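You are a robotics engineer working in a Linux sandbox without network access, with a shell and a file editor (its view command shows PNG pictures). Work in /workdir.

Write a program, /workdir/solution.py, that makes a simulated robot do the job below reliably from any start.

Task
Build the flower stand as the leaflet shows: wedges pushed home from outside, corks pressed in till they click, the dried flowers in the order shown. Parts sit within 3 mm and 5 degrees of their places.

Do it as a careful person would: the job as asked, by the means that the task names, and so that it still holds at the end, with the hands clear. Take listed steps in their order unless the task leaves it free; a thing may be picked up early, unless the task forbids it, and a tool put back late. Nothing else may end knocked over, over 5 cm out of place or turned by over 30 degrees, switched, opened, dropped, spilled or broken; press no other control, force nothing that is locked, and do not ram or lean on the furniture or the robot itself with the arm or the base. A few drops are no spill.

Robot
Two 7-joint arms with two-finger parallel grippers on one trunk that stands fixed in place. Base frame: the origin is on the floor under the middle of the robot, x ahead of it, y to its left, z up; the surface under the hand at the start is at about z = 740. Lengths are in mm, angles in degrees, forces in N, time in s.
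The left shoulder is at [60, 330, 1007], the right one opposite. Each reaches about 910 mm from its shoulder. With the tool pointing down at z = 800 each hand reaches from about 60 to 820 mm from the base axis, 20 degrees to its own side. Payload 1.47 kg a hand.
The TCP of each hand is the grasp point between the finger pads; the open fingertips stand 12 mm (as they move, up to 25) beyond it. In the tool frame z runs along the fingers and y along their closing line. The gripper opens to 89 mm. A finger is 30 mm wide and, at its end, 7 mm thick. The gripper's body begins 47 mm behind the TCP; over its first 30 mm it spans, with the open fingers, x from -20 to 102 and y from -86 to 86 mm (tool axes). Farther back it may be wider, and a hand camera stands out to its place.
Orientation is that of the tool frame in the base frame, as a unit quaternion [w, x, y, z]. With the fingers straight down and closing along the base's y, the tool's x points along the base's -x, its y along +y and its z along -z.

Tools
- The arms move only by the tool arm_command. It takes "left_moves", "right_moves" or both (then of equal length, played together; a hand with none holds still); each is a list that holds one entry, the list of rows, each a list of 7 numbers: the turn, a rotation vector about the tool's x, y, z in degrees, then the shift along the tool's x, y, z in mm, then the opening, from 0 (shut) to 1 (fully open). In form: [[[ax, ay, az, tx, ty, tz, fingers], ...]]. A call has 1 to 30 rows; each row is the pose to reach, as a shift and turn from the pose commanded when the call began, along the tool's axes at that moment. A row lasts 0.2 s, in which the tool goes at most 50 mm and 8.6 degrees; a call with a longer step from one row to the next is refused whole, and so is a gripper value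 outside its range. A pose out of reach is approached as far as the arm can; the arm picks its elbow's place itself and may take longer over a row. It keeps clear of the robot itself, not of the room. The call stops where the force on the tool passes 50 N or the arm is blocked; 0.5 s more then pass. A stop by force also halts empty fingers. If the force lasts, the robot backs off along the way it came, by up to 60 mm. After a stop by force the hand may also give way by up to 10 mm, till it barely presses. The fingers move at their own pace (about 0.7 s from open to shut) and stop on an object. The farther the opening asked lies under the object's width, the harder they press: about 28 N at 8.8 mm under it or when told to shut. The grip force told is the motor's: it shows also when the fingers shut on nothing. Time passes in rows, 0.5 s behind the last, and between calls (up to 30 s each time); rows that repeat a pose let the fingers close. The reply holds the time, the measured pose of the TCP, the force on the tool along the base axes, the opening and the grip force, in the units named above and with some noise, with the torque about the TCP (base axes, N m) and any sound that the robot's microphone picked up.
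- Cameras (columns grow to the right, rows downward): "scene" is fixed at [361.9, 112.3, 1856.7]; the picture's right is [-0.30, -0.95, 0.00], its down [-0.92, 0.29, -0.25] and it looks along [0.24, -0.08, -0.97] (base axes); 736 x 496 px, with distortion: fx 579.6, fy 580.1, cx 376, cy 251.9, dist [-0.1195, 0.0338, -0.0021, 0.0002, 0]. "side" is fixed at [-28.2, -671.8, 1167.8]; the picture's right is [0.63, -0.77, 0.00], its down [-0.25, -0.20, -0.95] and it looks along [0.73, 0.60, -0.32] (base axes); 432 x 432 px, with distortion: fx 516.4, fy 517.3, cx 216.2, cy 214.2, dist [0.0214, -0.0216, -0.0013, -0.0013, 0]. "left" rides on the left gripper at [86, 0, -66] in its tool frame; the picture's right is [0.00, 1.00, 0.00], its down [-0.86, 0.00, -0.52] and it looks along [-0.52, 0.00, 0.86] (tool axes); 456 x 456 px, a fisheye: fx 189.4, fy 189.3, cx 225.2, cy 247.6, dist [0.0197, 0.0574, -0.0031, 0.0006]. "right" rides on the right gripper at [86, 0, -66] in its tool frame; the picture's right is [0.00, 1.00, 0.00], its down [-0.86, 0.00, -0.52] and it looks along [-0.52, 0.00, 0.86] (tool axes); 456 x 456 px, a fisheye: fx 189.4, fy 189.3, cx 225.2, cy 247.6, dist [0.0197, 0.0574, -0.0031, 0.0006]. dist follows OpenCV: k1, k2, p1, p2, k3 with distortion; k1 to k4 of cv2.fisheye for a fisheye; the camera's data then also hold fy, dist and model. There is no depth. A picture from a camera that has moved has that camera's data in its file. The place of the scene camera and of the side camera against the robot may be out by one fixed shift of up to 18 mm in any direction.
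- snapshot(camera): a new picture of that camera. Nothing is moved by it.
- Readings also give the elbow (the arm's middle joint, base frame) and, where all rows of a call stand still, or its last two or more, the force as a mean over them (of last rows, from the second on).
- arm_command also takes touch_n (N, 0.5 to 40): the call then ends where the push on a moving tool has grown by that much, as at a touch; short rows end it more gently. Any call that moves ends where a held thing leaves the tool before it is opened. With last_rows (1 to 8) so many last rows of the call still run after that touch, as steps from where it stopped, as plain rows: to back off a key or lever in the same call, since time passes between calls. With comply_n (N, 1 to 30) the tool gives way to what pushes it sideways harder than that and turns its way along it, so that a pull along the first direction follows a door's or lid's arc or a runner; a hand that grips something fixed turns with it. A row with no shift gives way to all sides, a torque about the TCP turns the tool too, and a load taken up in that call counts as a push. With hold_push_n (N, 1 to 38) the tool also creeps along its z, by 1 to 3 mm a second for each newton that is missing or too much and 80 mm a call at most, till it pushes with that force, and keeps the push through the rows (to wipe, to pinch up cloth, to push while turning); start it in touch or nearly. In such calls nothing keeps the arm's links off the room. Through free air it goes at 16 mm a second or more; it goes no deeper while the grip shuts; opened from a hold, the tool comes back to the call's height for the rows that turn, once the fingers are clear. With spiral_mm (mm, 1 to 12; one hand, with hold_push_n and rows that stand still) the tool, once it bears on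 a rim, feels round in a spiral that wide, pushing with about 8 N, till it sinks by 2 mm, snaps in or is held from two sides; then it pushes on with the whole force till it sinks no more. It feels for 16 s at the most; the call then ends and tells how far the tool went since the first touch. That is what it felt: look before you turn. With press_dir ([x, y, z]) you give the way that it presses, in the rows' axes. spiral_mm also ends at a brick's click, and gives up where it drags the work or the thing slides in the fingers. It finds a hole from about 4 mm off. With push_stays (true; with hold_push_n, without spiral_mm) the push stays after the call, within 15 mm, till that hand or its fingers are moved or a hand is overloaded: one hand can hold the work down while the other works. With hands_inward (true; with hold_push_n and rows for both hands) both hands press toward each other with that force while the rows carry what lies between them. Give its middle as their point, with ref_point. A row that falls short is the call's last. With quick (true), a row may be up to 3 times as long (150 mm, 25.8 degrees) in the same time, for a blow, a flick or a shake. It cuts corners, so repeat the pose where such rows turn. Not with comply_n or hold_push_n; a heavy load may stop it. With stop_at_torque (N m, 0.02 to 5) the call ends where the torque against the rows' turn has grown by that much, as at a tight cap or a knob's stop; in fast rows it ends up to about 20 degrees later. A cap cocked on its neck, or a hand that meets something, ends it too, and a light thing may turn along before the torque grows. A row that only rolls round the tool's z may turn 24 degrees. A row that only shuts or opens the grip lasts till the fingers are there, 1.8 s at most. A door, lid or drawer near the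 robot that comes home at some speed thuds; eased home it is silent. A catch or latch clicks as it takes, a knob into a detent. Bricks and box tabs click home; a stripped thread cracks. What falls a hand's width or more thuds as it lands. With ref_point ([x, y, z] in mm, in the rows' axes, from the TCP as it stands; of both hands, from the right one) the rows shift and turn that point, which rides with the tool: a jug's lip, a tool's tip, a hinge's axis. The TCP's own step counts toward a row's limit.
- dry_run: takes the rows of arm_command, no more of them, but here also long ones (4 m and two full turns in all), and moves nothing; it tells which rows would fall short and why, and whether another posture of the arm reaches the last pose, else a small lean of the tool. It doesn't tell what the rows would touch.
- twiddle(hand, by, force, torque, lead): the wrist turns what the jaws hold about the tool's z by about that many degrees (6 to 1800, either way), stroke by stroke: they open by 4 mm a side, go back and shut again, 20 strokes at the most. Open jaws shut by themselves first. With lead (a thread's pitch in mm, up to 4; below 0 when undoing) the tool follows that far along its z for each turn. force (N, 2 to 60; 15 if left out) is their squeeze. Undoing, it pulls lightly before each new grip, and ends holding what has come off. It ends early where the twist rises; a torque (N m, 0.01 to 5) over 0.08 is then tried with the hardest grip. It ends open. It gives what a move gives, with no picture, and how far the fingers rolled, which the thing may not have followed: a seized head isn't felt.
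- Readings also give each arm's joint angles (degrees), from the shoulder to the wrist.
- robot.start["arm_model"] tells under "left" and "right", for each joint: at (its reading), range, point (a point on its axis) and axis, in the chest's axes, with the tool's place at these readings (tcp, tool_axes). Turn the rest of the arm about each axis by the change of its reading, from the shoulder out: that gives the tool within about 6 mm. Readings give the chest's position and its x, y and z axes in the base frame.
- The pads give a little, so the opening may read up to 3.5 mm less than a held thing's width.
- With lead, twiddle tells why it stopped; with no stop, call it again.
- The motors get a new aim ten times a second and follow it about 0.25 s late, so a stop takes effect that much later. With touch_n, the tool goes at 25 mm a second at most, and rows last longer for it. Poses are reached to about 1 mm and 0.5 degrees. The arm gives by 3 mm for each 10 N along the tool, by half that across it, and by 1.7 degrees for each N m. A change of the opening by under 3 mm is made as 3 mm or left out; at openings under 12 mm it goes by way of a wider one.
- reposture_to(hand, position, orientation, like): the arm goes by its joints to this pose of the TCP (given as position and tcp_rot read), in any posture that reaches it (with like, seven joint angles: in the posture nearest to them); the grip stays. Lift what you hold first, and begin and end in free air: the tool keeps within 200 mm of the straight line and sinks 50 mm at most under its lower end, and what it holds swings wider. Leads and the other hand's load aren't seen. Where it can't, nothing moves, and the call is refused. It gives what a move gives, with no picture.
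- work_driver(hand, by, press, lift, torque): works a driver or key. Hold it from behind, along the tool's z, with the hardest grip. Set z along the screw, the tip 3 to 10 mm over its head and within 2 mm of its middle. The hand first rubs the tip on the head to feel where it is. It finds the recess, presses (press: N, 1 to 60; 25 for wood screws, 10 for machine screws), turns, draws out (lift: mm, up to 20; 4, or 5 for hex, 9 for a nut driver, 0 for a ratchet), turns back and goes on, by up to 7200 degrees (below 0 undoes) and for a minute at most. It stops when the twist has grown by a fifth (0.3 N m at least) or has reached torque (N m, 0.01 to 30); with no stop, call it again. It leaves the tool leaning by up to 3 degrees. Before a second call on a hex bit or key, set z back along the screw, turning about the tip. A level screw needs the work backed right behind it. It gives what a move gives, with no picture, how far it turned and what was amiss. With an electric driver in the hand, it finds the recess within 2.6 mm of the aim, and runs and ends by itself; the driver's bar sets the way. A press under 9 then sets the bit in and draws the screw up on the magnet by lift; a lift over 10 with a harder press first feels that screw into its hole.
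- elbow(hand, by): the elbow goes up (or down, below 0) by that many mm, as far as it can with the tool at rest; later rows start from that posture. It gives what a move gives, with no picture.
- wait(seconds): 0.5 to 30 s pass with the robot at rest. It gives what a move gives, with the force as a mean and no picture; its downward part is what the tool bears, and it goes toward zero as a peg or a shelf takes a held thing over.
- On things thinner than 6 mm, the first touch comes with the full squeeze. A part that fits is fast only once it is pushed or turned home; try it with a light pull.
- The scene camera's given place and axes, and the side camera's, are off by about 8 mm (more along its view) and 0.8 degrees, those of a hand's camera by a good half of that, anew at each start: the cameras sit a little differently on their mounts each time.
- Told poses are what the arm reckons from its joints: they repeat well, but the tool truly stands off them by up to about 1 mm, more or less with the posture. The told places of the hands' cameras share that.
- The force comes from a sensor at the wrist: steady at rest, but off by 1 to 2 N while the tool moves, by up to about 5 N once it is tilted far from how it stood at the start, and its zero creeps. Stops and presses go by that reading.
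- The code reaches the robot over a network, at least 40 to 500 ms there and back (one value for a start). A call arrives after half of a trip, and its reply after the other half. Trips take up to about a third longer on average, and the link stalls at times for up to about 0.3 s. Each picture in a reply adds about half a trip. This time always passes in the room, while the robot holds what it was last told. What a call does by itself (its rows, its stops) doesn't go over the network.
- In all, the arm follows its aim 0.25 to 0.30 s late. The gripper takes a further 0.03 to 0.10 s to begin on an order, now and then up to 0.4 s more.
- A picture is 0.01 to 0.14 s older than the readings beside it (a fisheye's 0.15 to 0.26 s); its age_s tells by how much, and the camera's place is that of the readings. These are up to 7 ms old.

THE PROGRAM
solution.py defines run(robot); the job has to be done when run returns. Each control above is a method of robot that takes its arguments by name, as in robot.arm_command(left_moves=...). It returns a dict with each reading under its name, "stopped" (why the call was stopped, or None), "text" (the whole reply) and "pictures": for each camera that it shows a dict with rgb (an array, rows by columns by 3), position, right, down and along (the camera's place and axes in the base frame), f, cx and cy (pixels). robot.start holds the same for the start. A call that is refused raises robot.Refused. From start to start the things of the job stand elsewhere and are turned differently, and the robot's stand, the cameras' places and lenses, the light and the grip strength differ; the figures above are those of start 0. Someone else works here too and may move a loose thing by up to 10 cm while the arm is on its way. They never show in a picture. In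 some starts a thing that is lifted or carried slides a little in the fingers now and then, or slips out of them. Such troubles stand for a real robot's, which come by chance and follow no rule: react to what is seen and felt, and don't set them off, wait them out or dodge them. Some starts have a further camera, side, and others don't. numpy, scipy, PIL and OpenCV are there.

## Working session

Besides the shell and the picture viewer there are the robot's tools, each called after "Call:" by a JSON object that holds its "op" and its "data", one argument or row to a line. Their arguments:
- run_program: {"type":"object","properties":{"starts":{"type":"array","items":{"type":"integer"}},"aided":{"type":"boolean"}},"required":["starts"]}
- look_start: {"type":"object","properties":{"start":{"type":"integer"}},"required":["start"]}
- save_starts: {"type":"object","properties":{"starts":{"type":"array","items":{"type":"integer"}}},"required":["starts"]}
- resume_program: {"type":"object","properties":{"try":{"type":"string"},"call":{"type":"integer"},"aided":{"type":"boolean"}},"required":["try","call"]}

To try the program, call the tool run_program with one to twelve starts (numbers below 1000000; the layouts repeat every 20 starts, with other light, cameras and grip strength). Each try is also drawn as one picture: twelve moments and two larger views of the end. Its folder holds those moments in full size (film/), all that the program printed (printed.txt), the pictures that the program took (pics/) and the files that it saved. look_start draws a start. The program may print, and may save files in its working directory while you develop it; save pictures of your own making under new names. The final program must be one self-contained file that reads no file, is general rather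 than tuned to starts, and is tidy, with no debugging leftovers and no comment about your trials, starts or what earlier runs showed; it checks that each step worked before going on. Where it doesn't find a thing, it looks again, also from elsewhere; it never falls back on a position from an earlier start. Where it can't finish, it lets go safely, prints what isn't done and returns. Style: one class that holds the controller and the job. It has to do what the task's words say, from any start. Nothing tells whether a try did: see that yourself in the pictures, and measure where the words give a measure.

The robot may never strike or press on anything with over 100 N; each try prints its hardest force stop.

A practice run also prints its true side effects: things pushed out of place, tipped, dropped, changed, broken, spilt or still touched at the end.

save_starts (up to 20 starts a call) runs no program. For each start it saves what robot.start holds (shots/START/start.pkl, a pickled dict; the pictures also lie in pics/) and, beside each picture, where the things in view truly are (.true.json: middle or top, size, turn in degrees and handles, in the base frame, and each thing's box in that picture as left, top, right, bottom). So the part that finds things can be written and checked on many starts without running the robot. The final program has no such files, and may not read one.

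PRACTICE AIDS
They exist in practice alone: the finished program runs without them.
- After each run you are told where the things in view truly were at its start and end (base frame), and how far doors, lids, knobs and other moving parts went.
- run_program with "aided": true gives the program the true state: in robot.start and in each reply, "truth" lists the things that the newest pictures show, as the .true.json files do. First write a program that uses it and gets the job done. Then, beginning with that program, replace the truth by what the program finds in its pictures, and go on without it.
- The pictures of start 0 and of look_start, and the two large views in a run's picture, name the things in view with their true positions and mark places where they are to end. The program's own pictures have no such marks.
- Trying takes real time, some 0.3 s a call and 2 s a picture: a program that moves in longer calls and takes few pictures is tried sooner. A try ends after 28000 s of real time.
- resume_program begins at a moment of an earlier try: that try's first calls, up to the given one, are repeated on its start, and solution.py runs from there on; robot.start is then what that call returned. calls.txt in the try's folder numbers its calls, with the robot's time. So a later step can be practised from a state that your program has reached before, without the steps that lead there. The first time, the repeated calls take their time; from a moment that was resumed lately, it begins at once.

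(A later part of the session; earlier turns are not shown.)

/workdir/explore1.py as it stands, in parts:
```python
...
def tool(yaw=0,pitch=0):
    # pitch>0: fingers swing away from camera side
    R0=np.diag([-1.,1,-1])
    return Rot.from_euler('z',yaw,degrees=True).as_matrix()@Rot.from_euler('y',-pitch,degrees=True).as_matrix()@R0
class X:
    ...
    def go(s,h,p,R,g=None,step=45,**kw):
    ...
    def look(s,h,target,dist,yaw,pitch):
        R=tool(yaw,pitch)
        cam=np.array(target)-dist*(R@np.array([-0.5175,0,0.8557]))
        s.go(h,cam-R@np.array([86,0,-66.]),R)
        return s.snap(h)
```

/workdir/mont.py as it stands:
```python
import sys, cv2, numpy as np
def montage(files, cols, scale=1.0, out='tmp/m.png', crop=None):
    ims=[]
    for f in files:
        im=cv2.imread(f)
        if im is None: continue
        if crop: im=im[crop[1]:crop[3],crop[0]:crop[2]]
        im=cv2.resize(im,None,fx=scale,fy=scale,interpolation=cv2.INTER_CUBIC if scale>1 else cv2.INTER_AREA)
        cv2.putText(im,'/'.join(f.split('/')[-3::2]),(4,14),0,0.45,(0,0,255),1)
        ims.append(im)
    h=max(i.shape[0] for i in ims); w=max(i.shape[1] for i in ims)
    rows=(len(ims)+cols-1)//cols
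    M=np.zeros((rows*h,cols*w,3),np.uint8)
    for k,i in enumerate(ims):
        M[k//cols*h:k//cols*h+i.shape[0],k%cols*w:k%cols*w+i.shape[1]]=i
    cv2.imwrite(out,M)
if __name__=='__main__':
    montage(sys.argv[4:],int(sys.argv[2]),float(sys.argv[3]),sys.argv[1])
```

Call:
{"op": "run_program", "data": {
  "starts": [0],
  "aided": true
}}

```text
start 0: the program ran to its end; ended at 28 s after 24 calls; force stops 0; side effects: none; picture: runs/002_start0/film.png
truly, at the start (base frame, mm): stand plinth middle [575.0, 46.0, 751.0], turned 174.0 degrees; slate sign middle [500.0, -270.0, 763.0], turned -90.0 degrees; stepped post middle [601.0, 281.0, 802.0], turned -136.0 degrees; stepped post middle [739.0, 157.0, 794.0], turned -156.0 degrees; dark rail middle [669.0, 417.0, 761.0], turned -19.0 degrees; pale rail middle [641.0, 337.0, 761.0], turned -19.0 degrees; wedge middle [500.0, -188.0, 758.0], turned 90.0 degrees; wedge middle [457.0, -296.0, 750.0], turned 78.0 degrees; glass tube middle [779.0, -112.0, 752.0], turned 127.0 degrees; glass tube middle [458.0, -356.0, 786.0], turned 140.0 degrees; glass tube middle [529.0, -336.0, 794.0], turned 39.0 degrees; glass tube middle [530.0, -444.0, 753.0], turned 178.0 degrees; lavender stem middle [702.0, -296.0, 830.0], turned -90.0 degrees; billy button stem middle [701.0, -184.0, 819.0], turned -90.0 degrees; globe amaranth stem middle [701.0, -352.0, 820.0], turned -90.0 degrees; bunny tail stem middle [702.0, -240.0, 826.0], turned -90.0 degrees
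truly, at the end (base frame, mm): stand plinth middle [575.0, 46.0, 751.0], turned 174.0 degrees; slate sign middle [500.0, -270.0, 763.0], turned -90.0 degrees; stepped post middle [601.0, 281.0, 802.0], turned -136.0 degrees; stepped post middle [739.0, 157.0, 794.0], turned -156.0 degrees; dark rail middle [669.0, 417.0, 761.0], turned -19.0 degrees; pale rail middle [641.0, 337.0, 761.0], turned -19.0 degrees; wedge middle [500.0, -188.0, 758.0], turned 90.0 degrees; wedge middle [457.0, -296.0, 750.0], turned 78.0 degrees; glass tube middle [779.0, -112.0, 752.0], turned 127.0 degrees; glass tube middle [458.0, -356.0, 786.0], turned 140.0 degrees; glass tube middle [529.0, -336.0, 794.0], turned 39.0 degrees; glass tube middle [530.0, -444.0, 753.0], turned 178.0 degrees; lavender stem middle [702.0, -296.0, 830.0], turned -90.0 degrees; billy button stem middle [701.0, -184.0, 819.0], turned -90.0 degrees; globe amaranth stem middle [701.0, -352.0, 820.0], turned -90.0 degrees; bunny tail stem middle [702.0, -240.0, 826.0], turned -90.0 degrees
.001]
right_wrist_force: [0.0, 0.0, -0.1]
right_wrist_torque: [-0.01, 0.0, 0.01]
right_grip_width: 88.8
right_finger_force: 0.1
right_joint angles: [78.5, -35.5, -42.8, 115.1, -23.2, 92.2, -139.7]
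right_elbow: [66.8, -473.0, 1268.0]
left joints allow a turn about the tool's z of: [30.0, -320.0]
chest position: [-0.1, 0.2, 1007.0]
chest axes: [[1.0, 0.0, 0.0], [0.0, 1.0, -0.0001], [0.0, 0.0001, 1.0]]
dict_keys(['stopped', 'text', 'time', 'left_position', 'left_tcp_rot', 'left_wrist_force', 'left_wrist_torque', 'left_grip_width', 'left_finger_force', 'left_joint angles', 'left_elbow', 'right_position', 'right_tcp_rot', 'right_wrist_force', 'right_wrist_torque', 'right_grip_width', 'right_finger_force', 'right_joint angles', 'right_elbow', "left joints allow a turn about the tool's z of", 'chest position', 'chest axes', 'truth', 'pictures']) 2.4559552669525146
taken dict_keys(['stopped', 'text', 'taken', 'truth', 'pictures']) 3.7559189796447754
right go [ 400 -450 1050] err [ 0.   1.3 -0.2] [ 0.11 -0.11  0.23] None 4.1 [] [63.2, -54.7, -52.9, 122.5, -40.8, 96.0, -159.5]
left go [836.  45. 997.] err [-49.6   6.5   7.9] [0.19 2.91 1.23] None 7.4 [] [26.4, 64.1, -22.3, 20.1, 16.0, 75.5, -168.6]
left go [938. 134. 966.] err [-150.3  -79.7   37. ] [0.32 3.15 1.26] None 9.2 [] [26.4, 63.8, -22.2, 21.1, 15.9, 74.9, -168.9]
left go [908. -66. 966.] err [-120.   119.4   37. ] [0.19 2.91 1.23] None 10.3 [] [26.5, 63.5, -22.1, 21.7, 15.8, 74.4, -168.9]
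left go [908. 139. 896.] err [-113.5  -79.5   99.4] [0.19 2.68 1.13] None 11.3 [] [25.9, 63.8, -21.3, 22.7, 15.4, 72.9, -169.6]
left go [873. -61. 886.] err [-78.5 120.4 107. ] [0.2  2.79 1.12] None 12.3 [] [25.2, 65.6, -21.0, 19.5, 15.2, 74.2, -169.2]
left go [ 500  100 1050] err [-0.5  0.7 -1.6] [-0.11 -0.23 -0.23] None 15.1 [] [56.7, 3.4, -30.1, 100.1, 1.8, 76.7, -154.0]
left go [595.  46. 867.] err [ 0.2 -0.6  1.1] [-0.02  0.17 -0.11] None 17.6 [] [36.5, 52.8, -23.3, 55.9, 24.8, 93.9, -164.1]
left go [656. 340. 886.] err [-1.4  1.5  0.4] [-0.05  0.04  0.36] None 20.0 [] [-9.3, 50.3, 16.0, 55.4, -11.0, 95.7, -175.4]
left go [ 450  300 1050] err [ 0.5 -1.3 -2.1] [0.11 0.11 0.  ] None 23.8 [] [-90.5, 48.4, 121.7, 117.8, -39.6, 92.3, -139.4]
right go [ 604. -270.  945.] err [-0.3  0.2 -0.5] [-0.15  0.17 -0.21] None 26.1 [] [148.3, -53.1, -111.9, 68.4, -38.4, 104.5, -150.7]
right go [ 483. -250.  833.] err [ 0.5 -1.5  0.2] [ 0.11 -0.23  0.  ] None 27.7 [] [109.5, -39.5, -95.2, 132.2, -50.1, 55.6, -133.4]
68.54104447364807
```

```bash
cd /workdir; ls runs/002_start0 runs/002_start0/pics runs/002_start0/film; head -30 runs/002_start0/printed.txt | cut -c1-300; cut -c1-200 runs/002_start0/calls.txt | head -8; python3 mont.py tmp/a.png 2 2 runs/002_start0/pics/*_left.png
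```

```text
runs/002_start0:
calls.txt
film
film.png
pics
printed.txt
shots.pkl
solution.py

runs/002_start0/film:
00_0s.png
01_7s.png
02_7s.png
03_12s.png
04_12s.png
05_18s.png
06_18s.png
07_24s.png
08_24s.png
09_28s.png
10_28s.png
11_28s.png

runs/002_start0/pics:
000_left.json
000_left.png
000_right.json
000_right.png
000_scene.json
000_scene.png
000_side.json
000_side.png
002_left.json
002_left.png
006_left.json
006_left.png
008_left.json
008_left.png
010_left.json
010_left.png
012_left.json
012_left.png
014_left.json
014_left.png
019_left.json
019_left.png
021_left.json
021_left.png
025_right.json
025_right.png
027_right.json
027_right.png
028_scene.json
028_scene.png
left go [ 450  100 1050] err [ 0.8  0.5 -0.2] [0.11 0.23 0.11] None 1.3 [] [59.6, -5.6, -27.7, 108.7, -2.7, 76.5, -147.3]
time: 1.3
left_position: [450.8, 100.5, 1049.8]
left_tcp_rot: [-0.002, -0.001, 1.0, 0.001]
left_wrist_force: [0.0, 0.3, 0.2]
left_wrist_torque: [-0.03, -0.02, 0.0]
left_grip_width: 88.8
left_finger_force: 0.1
left_joint angles: [59.6, -5.6, -27.7, 108.7, -2.7, 76.5, -147.3]
left_elbow: [90.0, 327.1, 1303.0]
right_position: [403.6, -226.3, 1106.1]
right_tcp_rot: [0.0, -0.001, 1.0, 0.001]
right_wrist_force: [0.0, 0.0, -0.1]
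right_wrist_torque: [-0.01, 0.0, 0.01]
right_grip_width: 88.8
right_finger_force: 0.1
right_joint angles: [78.5, -35.5, -42.8, 115.1, -23.2, 92.2, -139.7]
right_elbow: [66.8, -473.0, 1268.0]
left joints allow a turn about the tool's z of: [30.0, -320.0]
chest position: [-0.1, 0.2, 1007.0]
chest axes: [[1.0, 0.0, 0.0], [0.0, 1.0, -0.0001], [0.0, 0.0001, 1.0]]
dict_keys(['stopped', 'text', 'time', 'left_position', 'left_tcp_rot', 'left_wrist_force', 'left_wrist_torque', 'left_grip_width', 'left_finger_force', 'left_joint angles', 'left_elbow', 'right_position', 'right_tcp_rot', 'right_wrist_force', 'right_wrist_torque', 'right_grip_width', 'right_finger_f
taken dict_keys(['stopped', 'text', 'taken', 'truth', 'pictures']) 3.7559189796447754
right go [ 400 -450 1050] err [ 0.   1.3 -0.2] [ 0.11 -0.11  0.23] None 4.1 [] [63.2, -54.7, -52.9, 122.5, -40.8, 96.0, -159.5]
left go [836.  45. 997.] err [-49.6   6.5   7.9] [0.19 2.91 1.23] None 7.4 [] [26.4, 64.1, -22.3, 20.1, 16.0, 75.5, -168.6]
left go [938. 134. 966.] err [-150.3  -79.7   37. ] [0.32 3.15 1.26] None 9.2 [] [26.4, 63.8, -22.2, 21.1, 15.9, 74.9, -168.9]
left go [908. -66. 966.] err [-120.   119.4   37. ] [0.19 2.91 1.23] None 10.3 [] [26.5, 63.5, -22.1, 21.7, 15.8, 74.4, -168.9]
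left go [908. 139. 896.] err [-113.5  -79.5   99.4] [0.19 2.68 1.13] None 11.3 [] [25.9, 63.8, -21.3, 22.7, 15.4, 72.9, -169.6]
left go [873. -61. 886.] err [-78.5 120.4 107. ] [0.2  2.79 1.12] None 12.3 [] [25.2, 65.6, -21.0, 19.5, 15.2, 74.2, -169.2]
left go [ 500  100 1050] err [-0.5  0.7 -1.6] [-0.11 -0.23 -0.23] None 15.1 [] [56.7, 3.4, -30.1, 100.1, 1.8, 76.7, -154.0]
1 1.3 s arm_command
2 1.4 s snapshot
3 4.1 s arm_command
4 7.4 s arm_command
5 7.5 s snapshot
6 9.2 s arm_command
7 9.3 s snapshot
8 10.3 s arm_command
```

```bash
cd /workdir; python3 mont.py tmp/a.png 1 4 runs/002_start0/pics/014_left.png; python3 mont.py tmp/b.png 2 2 runs/002_start0/pics/{019_left,021_left,025_right,027_right}.png
```

```text
(no output)
```

View /workdir/tmp/a.png

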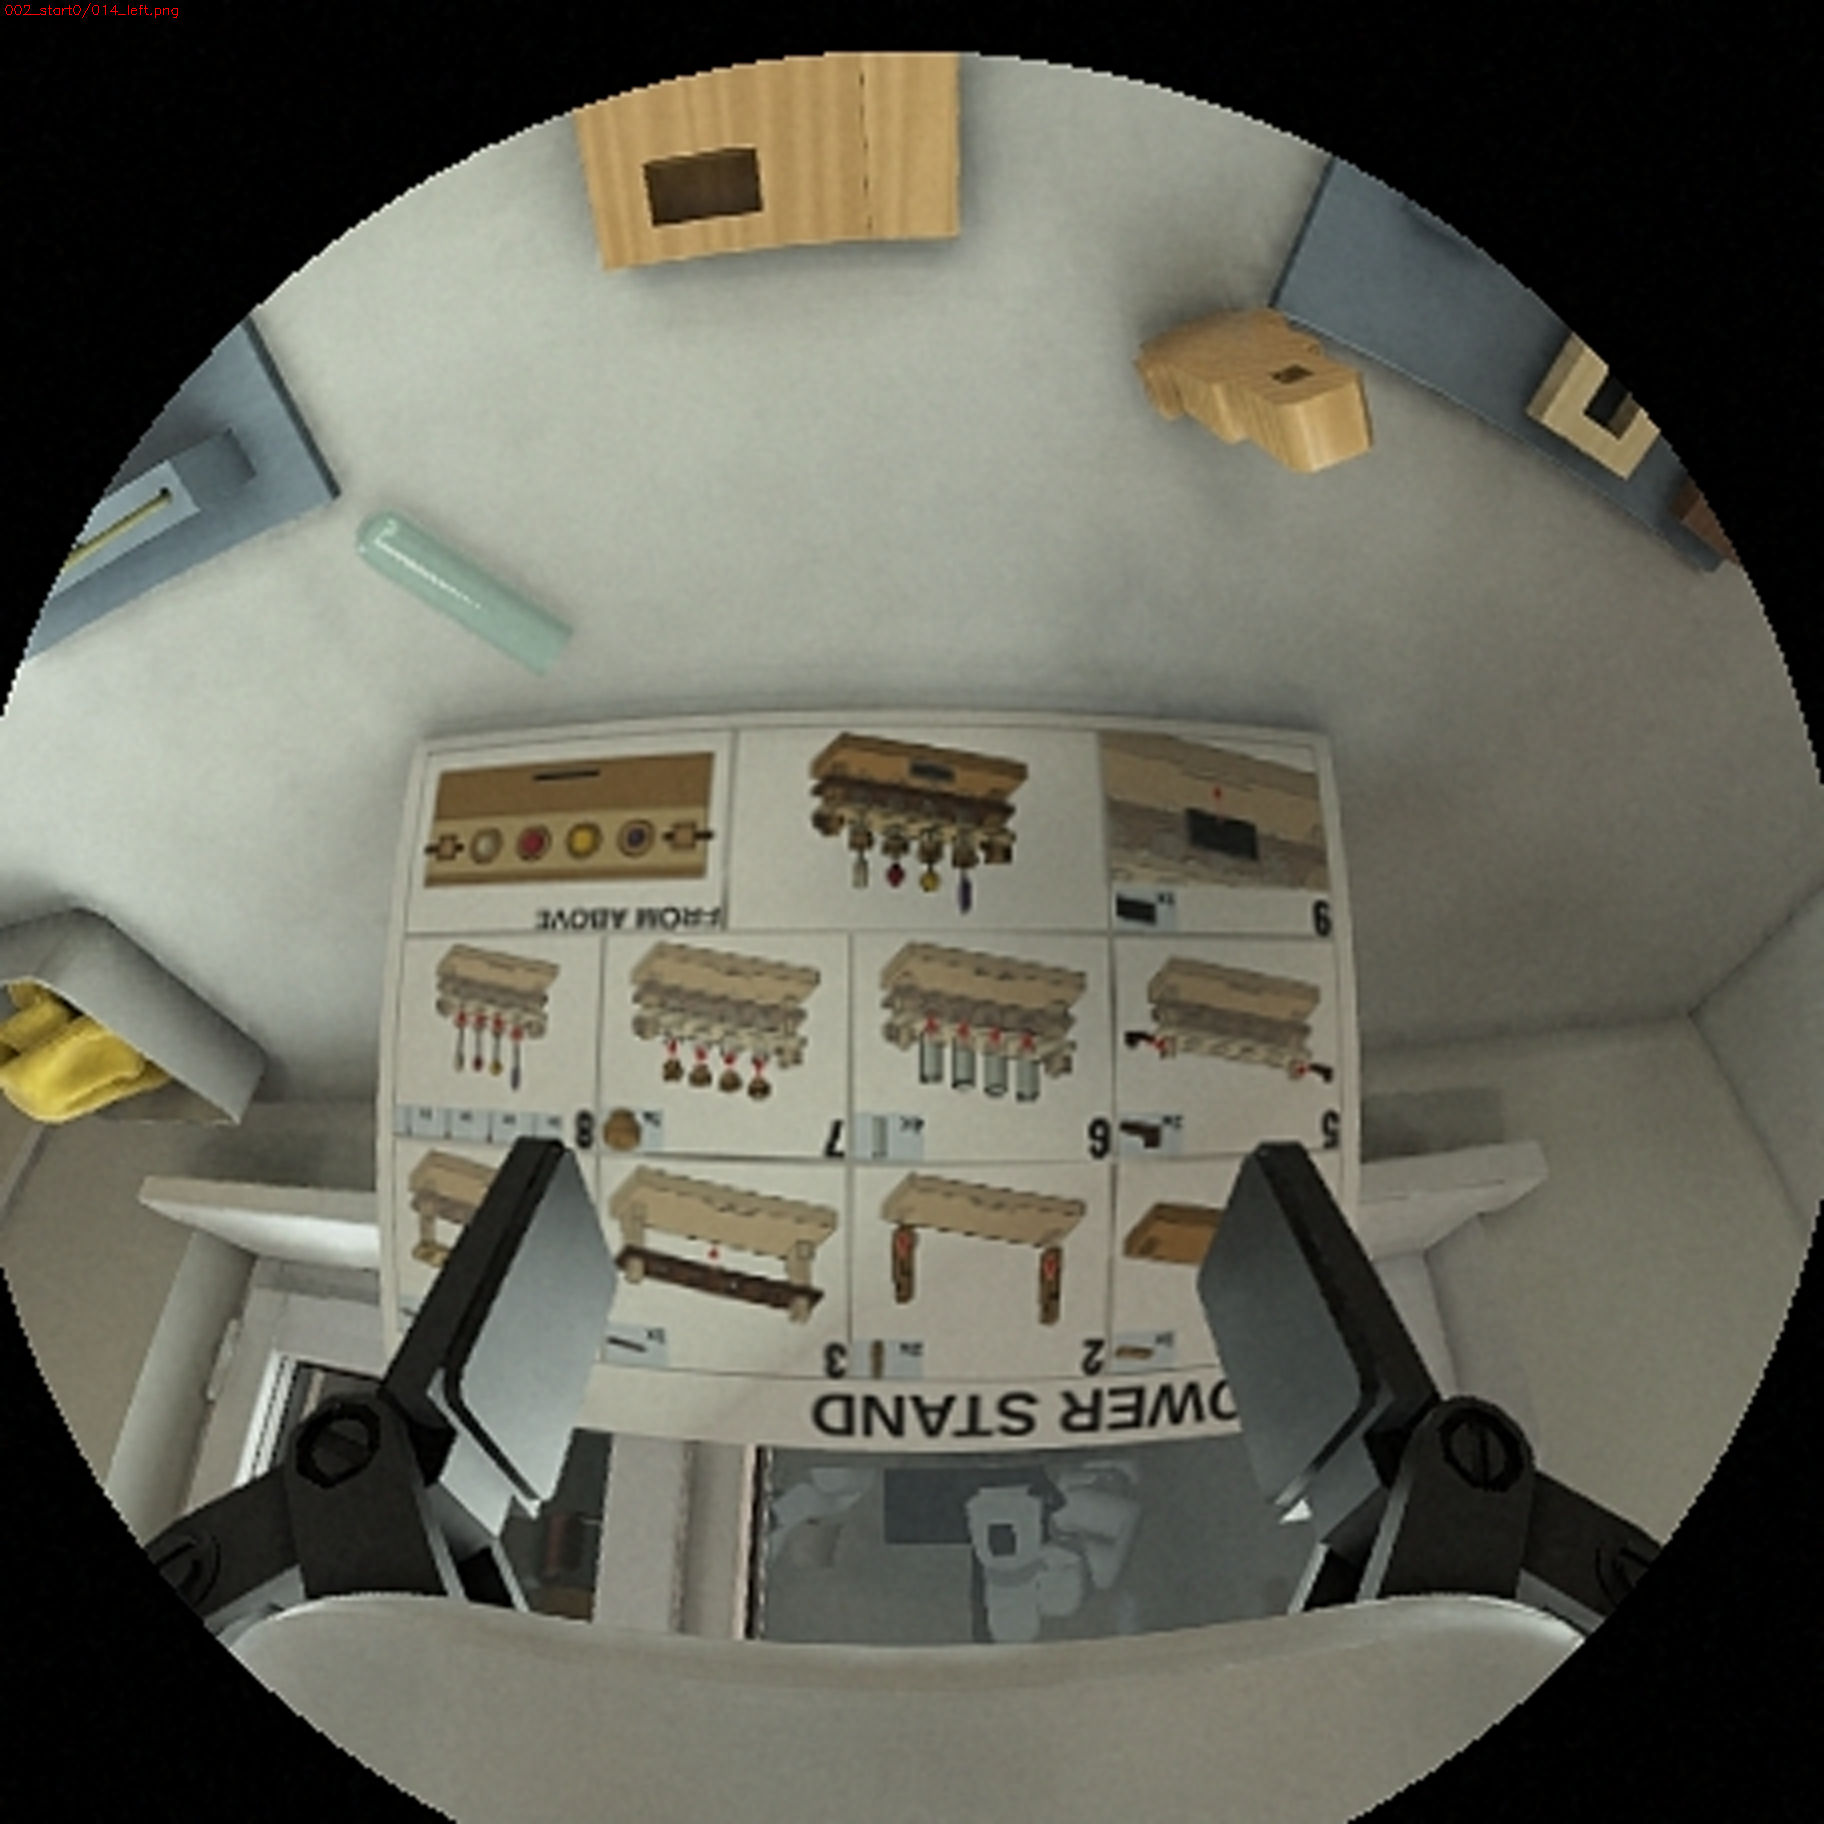

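View /workdir/tmp/b.png

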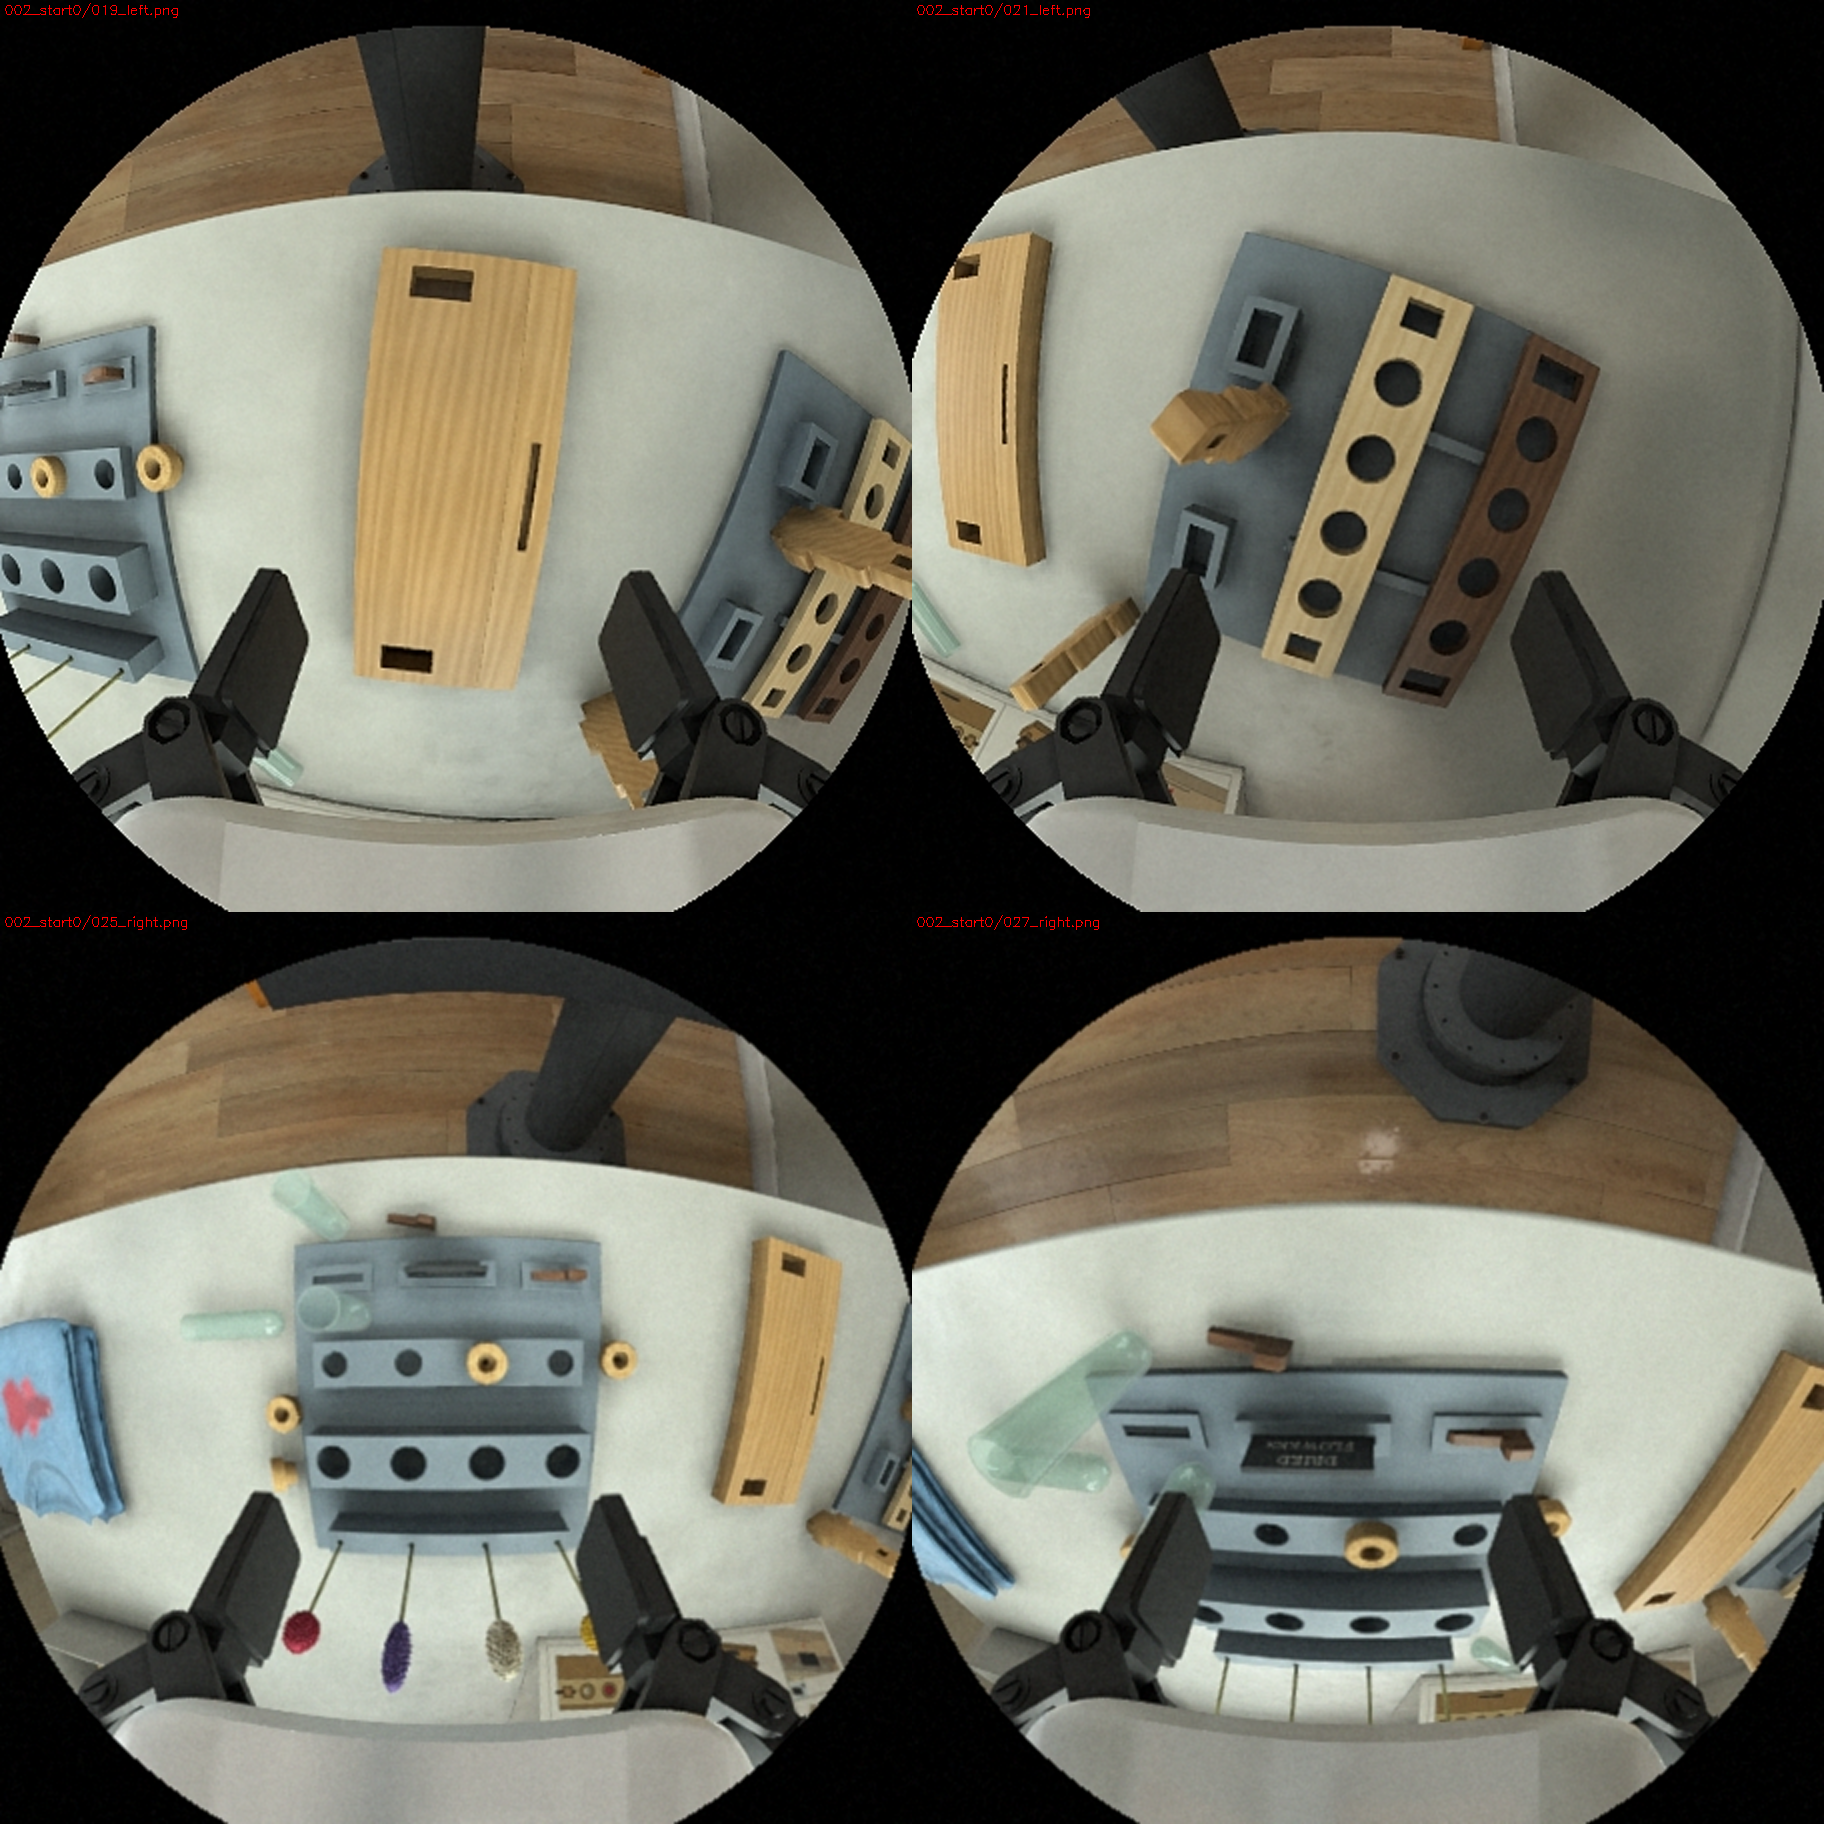

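```bash
cd /workdir; cat explore1.py > solution.py; cat >> solution.py <<'E'
def run(robot):
    x=X(robot)
    import time
    t=time.time()
    def snap(c):
        o=robot.snapshot(camera=c); x.shots.append((c,o['pictures'][c],{k:v for k,v in x.last.items() if k!='pictures'}))
    x.snap=snap
    o=robot.dry_run(left_moves=[[[0,0,0,-300,0,200,1],[0,0,0,-600,0,200,1],[0,0,90,-200,0,200,1]]]); print({k:v for k,v in o.items() if k!='truth'}, time.time()-t)
    o=robot.dry_run(left_moves=[[[0,0,0,-100,0,100,1],[0,0,-90,-100,0,100,1],[0,0,-200,-100,0,100,1]]]); print({k:v for k,v in o.items() if k!='truth'}, time.time()-t)
    # plinth from many sides
    x.go('right',[400,-400,1050],tool())
    x.look('left',[575,46,762],230,0,-25)
    x.look('left',[575,46,762],230,45,-10)
    x.look('left',[575,46,762],230,90,0)
    x.look('left',[575,46,762],230,135,-10)
    x.look('left',[575,46,762],230,180,0)
    x.look('left',[575,46,762],230,225,-10)
    x.look('left',[575,46,762],230,270,0)
    x.look('left',[500,46,762],150,270,-20)
    x.look('left',[575,66,762],150,180,-20)
    x.go('left',[520,200,1000],tool(180))
    x.look('left',[600,350,762],200,180,-25)
    x.look('left',[640,380,762],200,90,-25)
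    x.look('left',[680,340,762],220,45,-10)
    x.go('left',[520,200,1000],tool(24))
    x.look('left',[739,157,800],180,24,30)
    x.look('left',[739,157,800],150,24,45)
    x.go('left',[520,200,1000],tool(24))
    x.go('left',[450,300,1050],tool(24))
    print(time.time()-t)
    x.look('right',[600,-270,762],280,0,-20)
    x.look('right',[560,-270,762],250,60,-10)
    x.look('right',[560,-270,762],250,120,-10)
    x.look('right',[560,-270,762],250,180,-10)
    x.look('right',[560,-270,762],250,240,-10)
    x.look('right',[560,-270,762],250,290,-10)
    x.go('right',[450,-270,950],tool(180))
    x.go('right',[400,-270,950],tool(0))
    x.look('right',[457,-296,750],150,0,25)
    x.look('right',[457,-286,750],135,-10,35)
    x.go('right',[400,-270,950],tool(0))
    x.look('right',[560,-160,750],130,0,0)
    x.look('right',[560,-150,750],140,0,30)
    x.go('right',[400,-270,950],tool(0))
    x.look('right',[620,-410,750],140,0,0)
    x.go('right',[500,-410,950],tool(0))
    # look at the left gripper
    x.go('right',[400,-100,1000],tool(90,60))
    x.go('left',[400,150,1000],tool(0,0))
    snap('right')
    x.go('left',[400,150,1000],tool(90,0))
    snap('right')
    x.go('left',[400,150,1000],tool(90,0),g=0.3)
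    x.go('left',[400,150,1000],tool(90,0),g=0.3)
    snap('right'); snap('left')
    pickle.dump(x.shots,open('shots.pkl','wb'))
    print(time.time()-t)
E
```

```text
(no output)
```

Call:
{"op": "run_program", "data": {
  "starts": [0]
}}

```text
start 0: the program ran to its end; ended at 94 s after 71 calls; force stops 0; side effects: none; picture: runs/003_start0/film.png
truly, at the start (base frame, mm): stand plinth middle [575.0, 46.0, 751.0], turned 174.0 degrees; slate sign middle [500.0, -270.0, 763.0], turned -90.0 degrees; stepped post middle [601.0, 281.0, 802.0], turned -136.0 degrees; stepped post middle [739.0, 157.0, 794.0], turned -156.0 degrees; dark rail middle [669.0, 417.0, 761.0], turned -19.0 degrees; pale rail middle [641.0, 337.0, 761.0], turned -19.0 degrees; wedge middle [500.0, -188.0, 758.0], turned 90.0 degrees; wedge middle [457.0, -296.0, 750.0], turned 78.0 degrees; glass tube middle [779.0, -112.0, 752.0], turned 127.0 degrees; glass tube middle [458.0, -356.0, 786.0], turned 140.0 degrees; glass tube middle [529.0, -336.0, 794.0], turned 39.0 degrees; glass tube middle [530.0, -444.0, 753.0], turned 178.0 degrees; lavender stem middle [702.0, -296.0, 830.0], turned -90.0 degrees; billy button stem middle [701.0, -184.0, 819.0], turned -90.0 degrees; globe amaranth stem middle [701.0, -352.0, 820.0], turned -90.0 degrees; bunny tail stem middle [702.0, -240.0, 826.0], turned -90.0 degrees
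truly, at the end (base frame, mm): stand plinth middle [575.0, 46.0, 751.0], turned 174.0 degrees; slate sign middle [500.0, -270.0, 763.0], turned -90.0 degrees; stepped post middle [601.0, 281.0, 802.0], turned -136.0 degrees; stepped post middle [739.0, 157.0, 794.0], turned -156.0 degrees; dark rail middle [669.0, 417.0, 761.0], turned -19.0 degrees; pale rail middle [641.0, 337.0, 761.0], turned -19.0 degrees; wedge middle [500.0, -188.0, 758.0], turned 90.0 degrees; wedge middle [457.0, -296.0, 750.0], turned 78.0 degrees; glass tube middle [779.0, -112.0, 752.0], turned 127.0 degrees; glass tube middle [418.0, -414.0, 753.0], turned 4.0 degrees; glass tube middle [529.0, -336.0, 794.0], turned 39.0 degrees; glass tube middle [530.0, -444.0, 753.0], turned 178.0 degrees; lavender stem middle [702.0, -296.0, 830.0], turned -90.0 degrees; billy button stem middle [701.0, -184.0, 819.0], turned -90.0 degrees; globe amaranth stem middle [701.0, -352.0, 820.0], turned -90.0 degrees; bunny tail stem middle [702.0, -240.0, 826.0], turned -90.0 degrees
 -61.7, 96.1, -88.8, 130.4, -175.3]
right go [ 569. -285.  915.] err [-7.5  3.6  4.5] [ -2.11   0.92 -71.35] None 48.5 [] [137.2, -93.5, -61.7, 96.1, -88.8, 130.4, -175.3]
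right go [ 577. -270.  915.] err [-16.  -11.1   4.5] [  -2.69   -0.31 -131.34] None 49.5 [] [137.2, -93.5, -61.7, 96.1, -88.8, 130.4, -175.3]
right go [ 569. -255.  915.] err [-0.  -0.1  0.4] [ 0.3  -0.15 -0.28] None 54.8 [] [121.9, -96.7, -65.3, 112.1, -85.7, 105.1, -6.1]
right go [ 554. -254.  915.] err [-0.2 -0.  -0.1] [0.05 0.04 0.2 ] None 57.0 [] [125.5, -96.5, -64.2, 106.1, -79.9, 111.2, -56.1]
right go [ 450 -270  950] err [-0.3  0.6  0.1] [-0.23  0.11 -0.11] None 60.6 [] [112.1, -86.2, -61.1, 126.4, -68.8, 110.6, 63.4]
right go [ 400 -270  950] err [ 0.3 -0.5  0. ] [ 0.34 -0.11  0.23] None 65.9 [] [-26.7, -28.0, 33.0, 142.1, 17.0, 62.9, 175.1]
right go [ 438. -296.  810.] err [-0.6 -0.1 -0.5] [-0.45  0.04 -0.1 ] None 67.6 [] [-31.4, -5.2, 48.2, 164.8, 37.3, -6.4, 159.5]
right go [ 442. -283.  800.] err [ 1.7 -0.3  0.5] [0.21 0.04 0.2 ] None 69.0 [] [-35.2, 19.1, 63.7, 161.9, 59.0, -41.5, 150.5]
right go [ 400 -270  950] err [-0.6  1.  -0.2] [ 0.11 -0.34 -0.23] None 71.7 [] [-56.1, 18.3, 79.2, 113.9, 159.8, -63.6, 32.0]
right go [ 579. -160.  795.] err [-1.1 -0.8 -0.7] [-0.11  0.34  0.23] None 73.6 [] [-1.6, 66.8, 50.9, 58.9, 132.0, -73.4, 42.1]
right go [ 545. -150.  803.] err [-0.1  0.1  0. ] [ 0.11 -0.13  0.03] None 75.5 [] [9.5, 28.7, 29.9, 120.8, 100.5, -30.1, 103.7]
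right go [ 400 -270  950] err [-0.4  1.2 -0.1] [ 0.    0.   -0.23] None 77.6 [] [-48.2, 13.1, 67.2, 113.0, 166.3, -62.6, 25.1]
right go [ 634. -410.  804.] err [-6.4  2.4  5.2] [-0.11  0.   -0.23] None 80.6 [] [-14.6, 78.1, 47.2, 24.6, 133.8, -84.9, 3.5]
right go [ 500 -410  950] err [ 1.   0.4 -1. ] [-0.11  0.    0.34] None 83.4 [] [-45.9, 36.3, 57.2, 86.8, 148.7, -74.1, 14.7]
right go [ 400 -100 1000] err [ 0.  -0.1  1.1] [ 0.02  0.01 -0.18] None 86.9 [] [-63.0, 72.4, 107.7, 121.2, 149.6, -44.0, -41.7]
left go [ 400  150 1000] err [ 0.8 -0.9 -0.1] [0.23 0.   0.11] None 88.3 [] [54.2, -18.9, -23.2, 128.9, -8.0, 68.9, -144.9]
left go [ 400  150 1000] err [ 0.   0.9 -0.1] [ 0.08  0.08 -0.08] None 91.6 [] [40.0, -17.9, -10.9, 129.3, -3.6, 68.4, -59.1]
left go [ 400  150 1000] err [-0.5 -0.6  0.2] [-0.08  0.08  0.32] None 92.6 [] [40.0, -17.9, -10.8, 129.3, -3.4, 68.3, -58.8]
left go [ 400  150 1000] err [0.  0.7 0.2] [-0.08  0.08 -0.16] None 93.5 [] [40.0, -17.9, -10.9, 129.3, -3.5, 68.4, -59.4]
432.68007135391235
```

```bash
cd /workdir; head -32 runs/003_start0/printed.txt | cut -c1-900 | sed 's/ None / /'; ls -l --time-style=full-iso runs/003_start0/pics | head -20
```

```text
{'stopped': None, 'text': 'left hand would fall short: row 2, 3 (row 2: the arm is stretched; short by 229.0 mm and 0.0 degrees; another posture of the arm reaches the last pose)', 'left hand would fall short': 'row 2, 3 (row 2: the arm is stretched; short by 229.0 mm and 0.0 degrees; another posture of the arm reaches the last pose)', 'pictures': {}} 1.8673489093780518
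{'stopped': None, 'text': 'every row is in reach', 'every row is in reach': '', 'pictures': {}} 2.5714967250823975
right go [ 400 -400 1050] err [-0.1 -0.1  0. ] [ 0.23 -0.11  0.23] 1.9 [] [65.1, -52.5, -50.2, 124.9, -37.5, 93.8, -154.2]
left go [600.  46. 895.] err [-1.3  1.3 -0.9] [-0.05  0.07 -0.22] 4.6 [] [27.1, 67.2, -17.7, 24.0, 25.3, 113.2, -158.4]
left go [568.  39. 897.] err [ 1.1 -0.7  1.3] [-0.27  0.21  0.25] 6.7 [] [48.6, 31.5, -28.6, 89.0, 25.9, 68.9, -122.4]
left go [575.  13. 893.] err [ 0.1 -0.9 -1. ] [ 0.41 -0.24  0.  ] 9.6 [] [59.9, 35.1, -36.7, 88.1, 21.9, 64.2, -71.4]
left go [582.  39. 897.] err [-0.3  0.2  0.4] [-0.21  0.27 -0.13] 11.6 [] [66.9, 29.0, -45.3, 102.0, 30.9, 50.9, -36.5]
left go [608.  46. 893.] err [ 0.7  0.6 -0.4] [ 0.23 -0.11  0.11] 13.8 [] [63.6, 44.2, -52.2, 82.8, 35.5, 70.4, 7.5]
left go [582.  53. 897.] err [-0.  -1.  -0.6] [ 0.02 -0.42 -0.18] 16.7 [] [81.8, 45.9, -66.9, 95.1, 36.1, 63.2, 52.9]
left go [575.  79. 893.] err [0.  0.1 0.6] [-0.24  0.24  0.08] 18.7 [] [78.1, 47.0, -70.6, 95.3, 46.6, 72.5, 87.7]
left go [500.  17. 818.] err [-0.1  0.7 -0. ] [ 0.19 -0.17  0.05] 20.1 [] [91.4, 60.9, -69.8, 93.8, 39.6, 74.4, 104.5]
left go [546.  66. 818.] err [-0.4 -0.4 -0.4] [ 0.27  0.3  -0.19] 23.4 [] [84.6, 33.4, -53.3, 123.1, 36.1, 23.5, 8.0]
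left go [ 520  200 1000] err [-0.5  1.8 -0.8] [-0.46  0.    0.11] 25.5 [] [102.2, 7.1, -89.9, 111.3, 8.2, 68.7, 9.4]
left go [571. 350. 865.] err [ 0.4 -1.4  0.7] [ 0.07  0.04 -0.34] 27.2 [] [56.3, 10.6, -55.3, 137.9, 34.5, 13.0, -29.1]
left go [640. 409. 865.] err [-0.7  1.2 -0.8] [ 0.09 -0.34  0.32] 30.5 [] [6.7, 36.9, -30.7, 88.5, 43.3, 74.0, -128.0]
left go [676. 336. 887.] err [-0.   0.7 -0.7] [0.15 0.37 0.07] 32.5 [] [14.9, 42.6, -27.6, 72.2, 24.6, 78.6, -149.5]
left go [ 520  200 1000] err [-0.7 -0.4  1.7] [-0.29 -0.3   0.01] 34.7 [] [39.3, 0.0, -23.6, 111.2, 0.2, 68.4, -140.3]
left go [693. 137. 873.] err [ 0.4 -0.3 -0.9] [ 0.17 -0.05 -0.06] 36.9 [] [45.7, 33.8, -28.5, 100.3, -13.6, 29.3, -121.1]
left go [704. 141. 850.] err [-0.1  0.6 -0.4] [-0.13  0.13  0.08] 38.2 [] [61.0, 43.6, -46.8, 106.4, -23.9, 13.0, -102.6]
left go [ 520  200 1000] err [-0.7 -0.4  0.5] [ 0.1  -0.45 -0.23] 40.3 [] [45.8, 0.0, -29.8, 111.5, -0.2, 68.1, -140.1]
left go [ 450  300 1050] err [0.8 0.8 0.1] [-0.21  0.42  0.13] 41.7 [] [44.1, -20.6, -33.7, 119.9, -11.2, 78.0, -141.4]
206.14503264427185
right go [ 604. -270.  945.] err [ 0.5 -2.6 -0.3] [-0.02  0.17 -0.11] 44.3 [] [149.0, -51.5, -114.8, 68.5, -36.2, 103.5, -152.3]
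right go [ 551. -285.  915.] err [9.5 3.6 4.4] [ -1.29   1.73 -11.46] 47.5 [] [137.2, -93.5, -61.7, 96.1, -88.8, 130.4, -175.3]
right go [ 569. -285.  915.] err [-7.5  3.6  4.5] [ -2.11   0.92 -71.35] 48.5 [] [137.2, -93.5, -61.7, 96.1, -88.8, 130.4, -175.3]
right go [ 577. -270.  915.] err [-16.  -11.1   4.5] [  -2.69   -0.31 -131.34] 49.5 [] [137.2, -93.5, -61.7, 96.1, -88.8, 130.4, -175.3]
right go [ 569. -255.  915.] err [-0.  -0.1  0.4] [ 0.3  -0.15 -0.28] 54.8 [] [121.9, -96.7, -65.3, 112.1, -85.7, 105.1, -6.1]
right go [ 554. -254.  915.] err [-0.2 -0.  -0.1] [0.05 0.04 0.2 ] 57.0 [] [125.5, -96.5, -64.2, 106.1, -79.9, 111.2, -56.1]
right go [ 450 -270  950] err [-0.3  0.6  0.1] [-0.23  0.11 -0.11] 60.6 [] [112.1, -86.2, -61.1, 126.4, -68.8, 110.6, 63.4]
right go [ 400 -270  950] err [ 0.3 -0.5  0. ] [ 0.34 -0.11  0.23] 65.9 [] [-26.7, -28.0, 33.0, 142.1, 17.0, 62.9, 175.1]
right go [ 438. -296.  810.] err [-0.6 -0.1 -0.5] [-0.45  0.04 -0.1 ] 67.6 [] [-31.4, -5.2, 48.2, 164.8, 37.3, -6.4, 159.5]
right go [ 442. -283.  800.] err [ 1.7 -0.3  0.5] [0.21 0.04 0.2 ] 69.0 [] [-35.2, 19.1, 63.7, 161.9, 59.0, -41.5, 150.5]
total 10096
-rw-r--r-- 1 agent agent    269 1970-01-01 00:00:00.000000000 +0000 000_left.json
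-rw-r--r-- 1 agent agent 300690 1970-01-01 00:00:00.000000000 +0000 000_left.png
-rw-r--r-- 1 agent agent    268 1970-01-01 00:00:00.000000000 +0000 000_right.json
-rw-r--r-- 1 agent agent 307311 1970-01-01 00:00:00.000000000 +0000 000_right.png
-rw-r--r-- 1 agent agent    276 1970-01-01 00:00:00.000000000 +0000 000_scene.json
-rw-r--r-- 1 agent agent 588686 1970-01-01 00:00:00.000000000 +0000 000_scene.png
-rw-r--r-- 1 agent agent    276 1970-01-01 00:00:00.000000000 +0000 000_side.json
-rw-r--r-- 1 agent agent 253040 1970-01-01 00:00:00.000000000 +0000 000_side.png
-rw-r--r-- 1 agent agent    265 1970-01-01 00:00:00.000000000 +0000 005_left.json
-rw-r--r-- 1 agent agent 295152 1970-01-01 00:00:00.000000000 +0000 005_left.png
-rw-r--r-- 1 agent agent    271 1970-01-01 00:00:00.000000000 +0000 008_left.json
-rw-r--r-- 1 agent agent 305091 1970-01-01 00:00:00.000000000 +0000 008_left.png
-rw-r--r-- 1 agent agent    271 1970-01-01 00:00:00.000000000 +0000 010_left.json
-rw-r--r-- 1 agent agent 294404 1970-01-01 00:00:00.000000000 +0000 010_left.png
-rw-r--r-- 1 agent agent    273 1970-01-01 00:00:00.000000000 +0000 012_left.json
-rw-r--r-- 1 agent agent 291551 1970-01-01 00:00:00.000000000 +0000 012_left.png
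-rw-r--r-- 1 agent agent    271 1970-01-01 00:00:00.000000000 +0000 015_left.json
-rw-r--r-- 1 agent agent 285154 1970-01-01 00:00:00.000000000 +0000 015_left.png
-rw-r--r-- 1 agent agent    274 1970-01-01 00:00:00.000000000 +0000 017_left.json
```

```bash
cd /workdir; cat explore1.py > solution.py; cat >> solution.py <<'E'
def run(robot):
    x=X(robot)
    import time, os
    print('T0',time.time(), os.cpu_count())
    def T(name,f):
        t=time.time(); c=time.process_time(); o=f(); print(name,'real %.2f'%(time.time()-t),'cpu %.2f'%(time.process_time()-c),'sim',o.get('time') if isinstance(o,dict) else None); return o
    T('wait.5',lambda:robot.wait(seconds=0.5))
    T('wait.5',lambda:robot.wait(seconds=0.5))
    T('wait5',lambda:robot.wait(seconds=5))
    T('still',lambda:robot.arm_command(left_moves=[[[0,0,0,0,0,0,1]]*20]))
    T('move',lambda:robot.arm_command(left_moves=[[[0,0,0,0,0,2.*k,1] for k in range(1,21)]]))
    T('move2',lambda:robot.arm_command(left_moves=[[[0,0,0,0,0,-2.*k,1] for k in range(1,21)]],right_moves=[[[0,0,0,0,0,-2.*k,1] for k in range(1,21)]]))
    T('snap',lambda:robot.snapshot(camera='left'))
    T('snap',lambda:robot.snapshot(camera='left'))
    T('snap',lambda:robot.snapshot(camera='scene'))
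    T('wait.5',lambda:robot.wait(seconds=0.5))
    def cpu():
        t=time.process_time()
        while time.process_time()-t<3: np.random.rand(1000).sum()
    T('cpu',cpu)
    T('wait.5',lambda:robot.wait(seconds=0.5))
    o=T('repost',lambda:robot.reposture_to(hand='left',position=[450,250,1000],orientation=[0,1,0,0]))
    print(o['text'])
    T('quick',lambda:robot.arm_command(left_moves=[[[0,0,20*k,0,0,0,1] for k in range(1,5)]],quick=True))
    T('roll',lambda:robot.arm_command(left_moves=[[[0,0,-23*k,0,0,0,1] for k in range(1,5)]]))
    T('dry',lambda:robot.dry_run(left_moves=[[[0,0,-23*k,0,0,0,1] for k in range(1,5)]]))
    print('T1',time.time())
E
```

```text
(no output)
```

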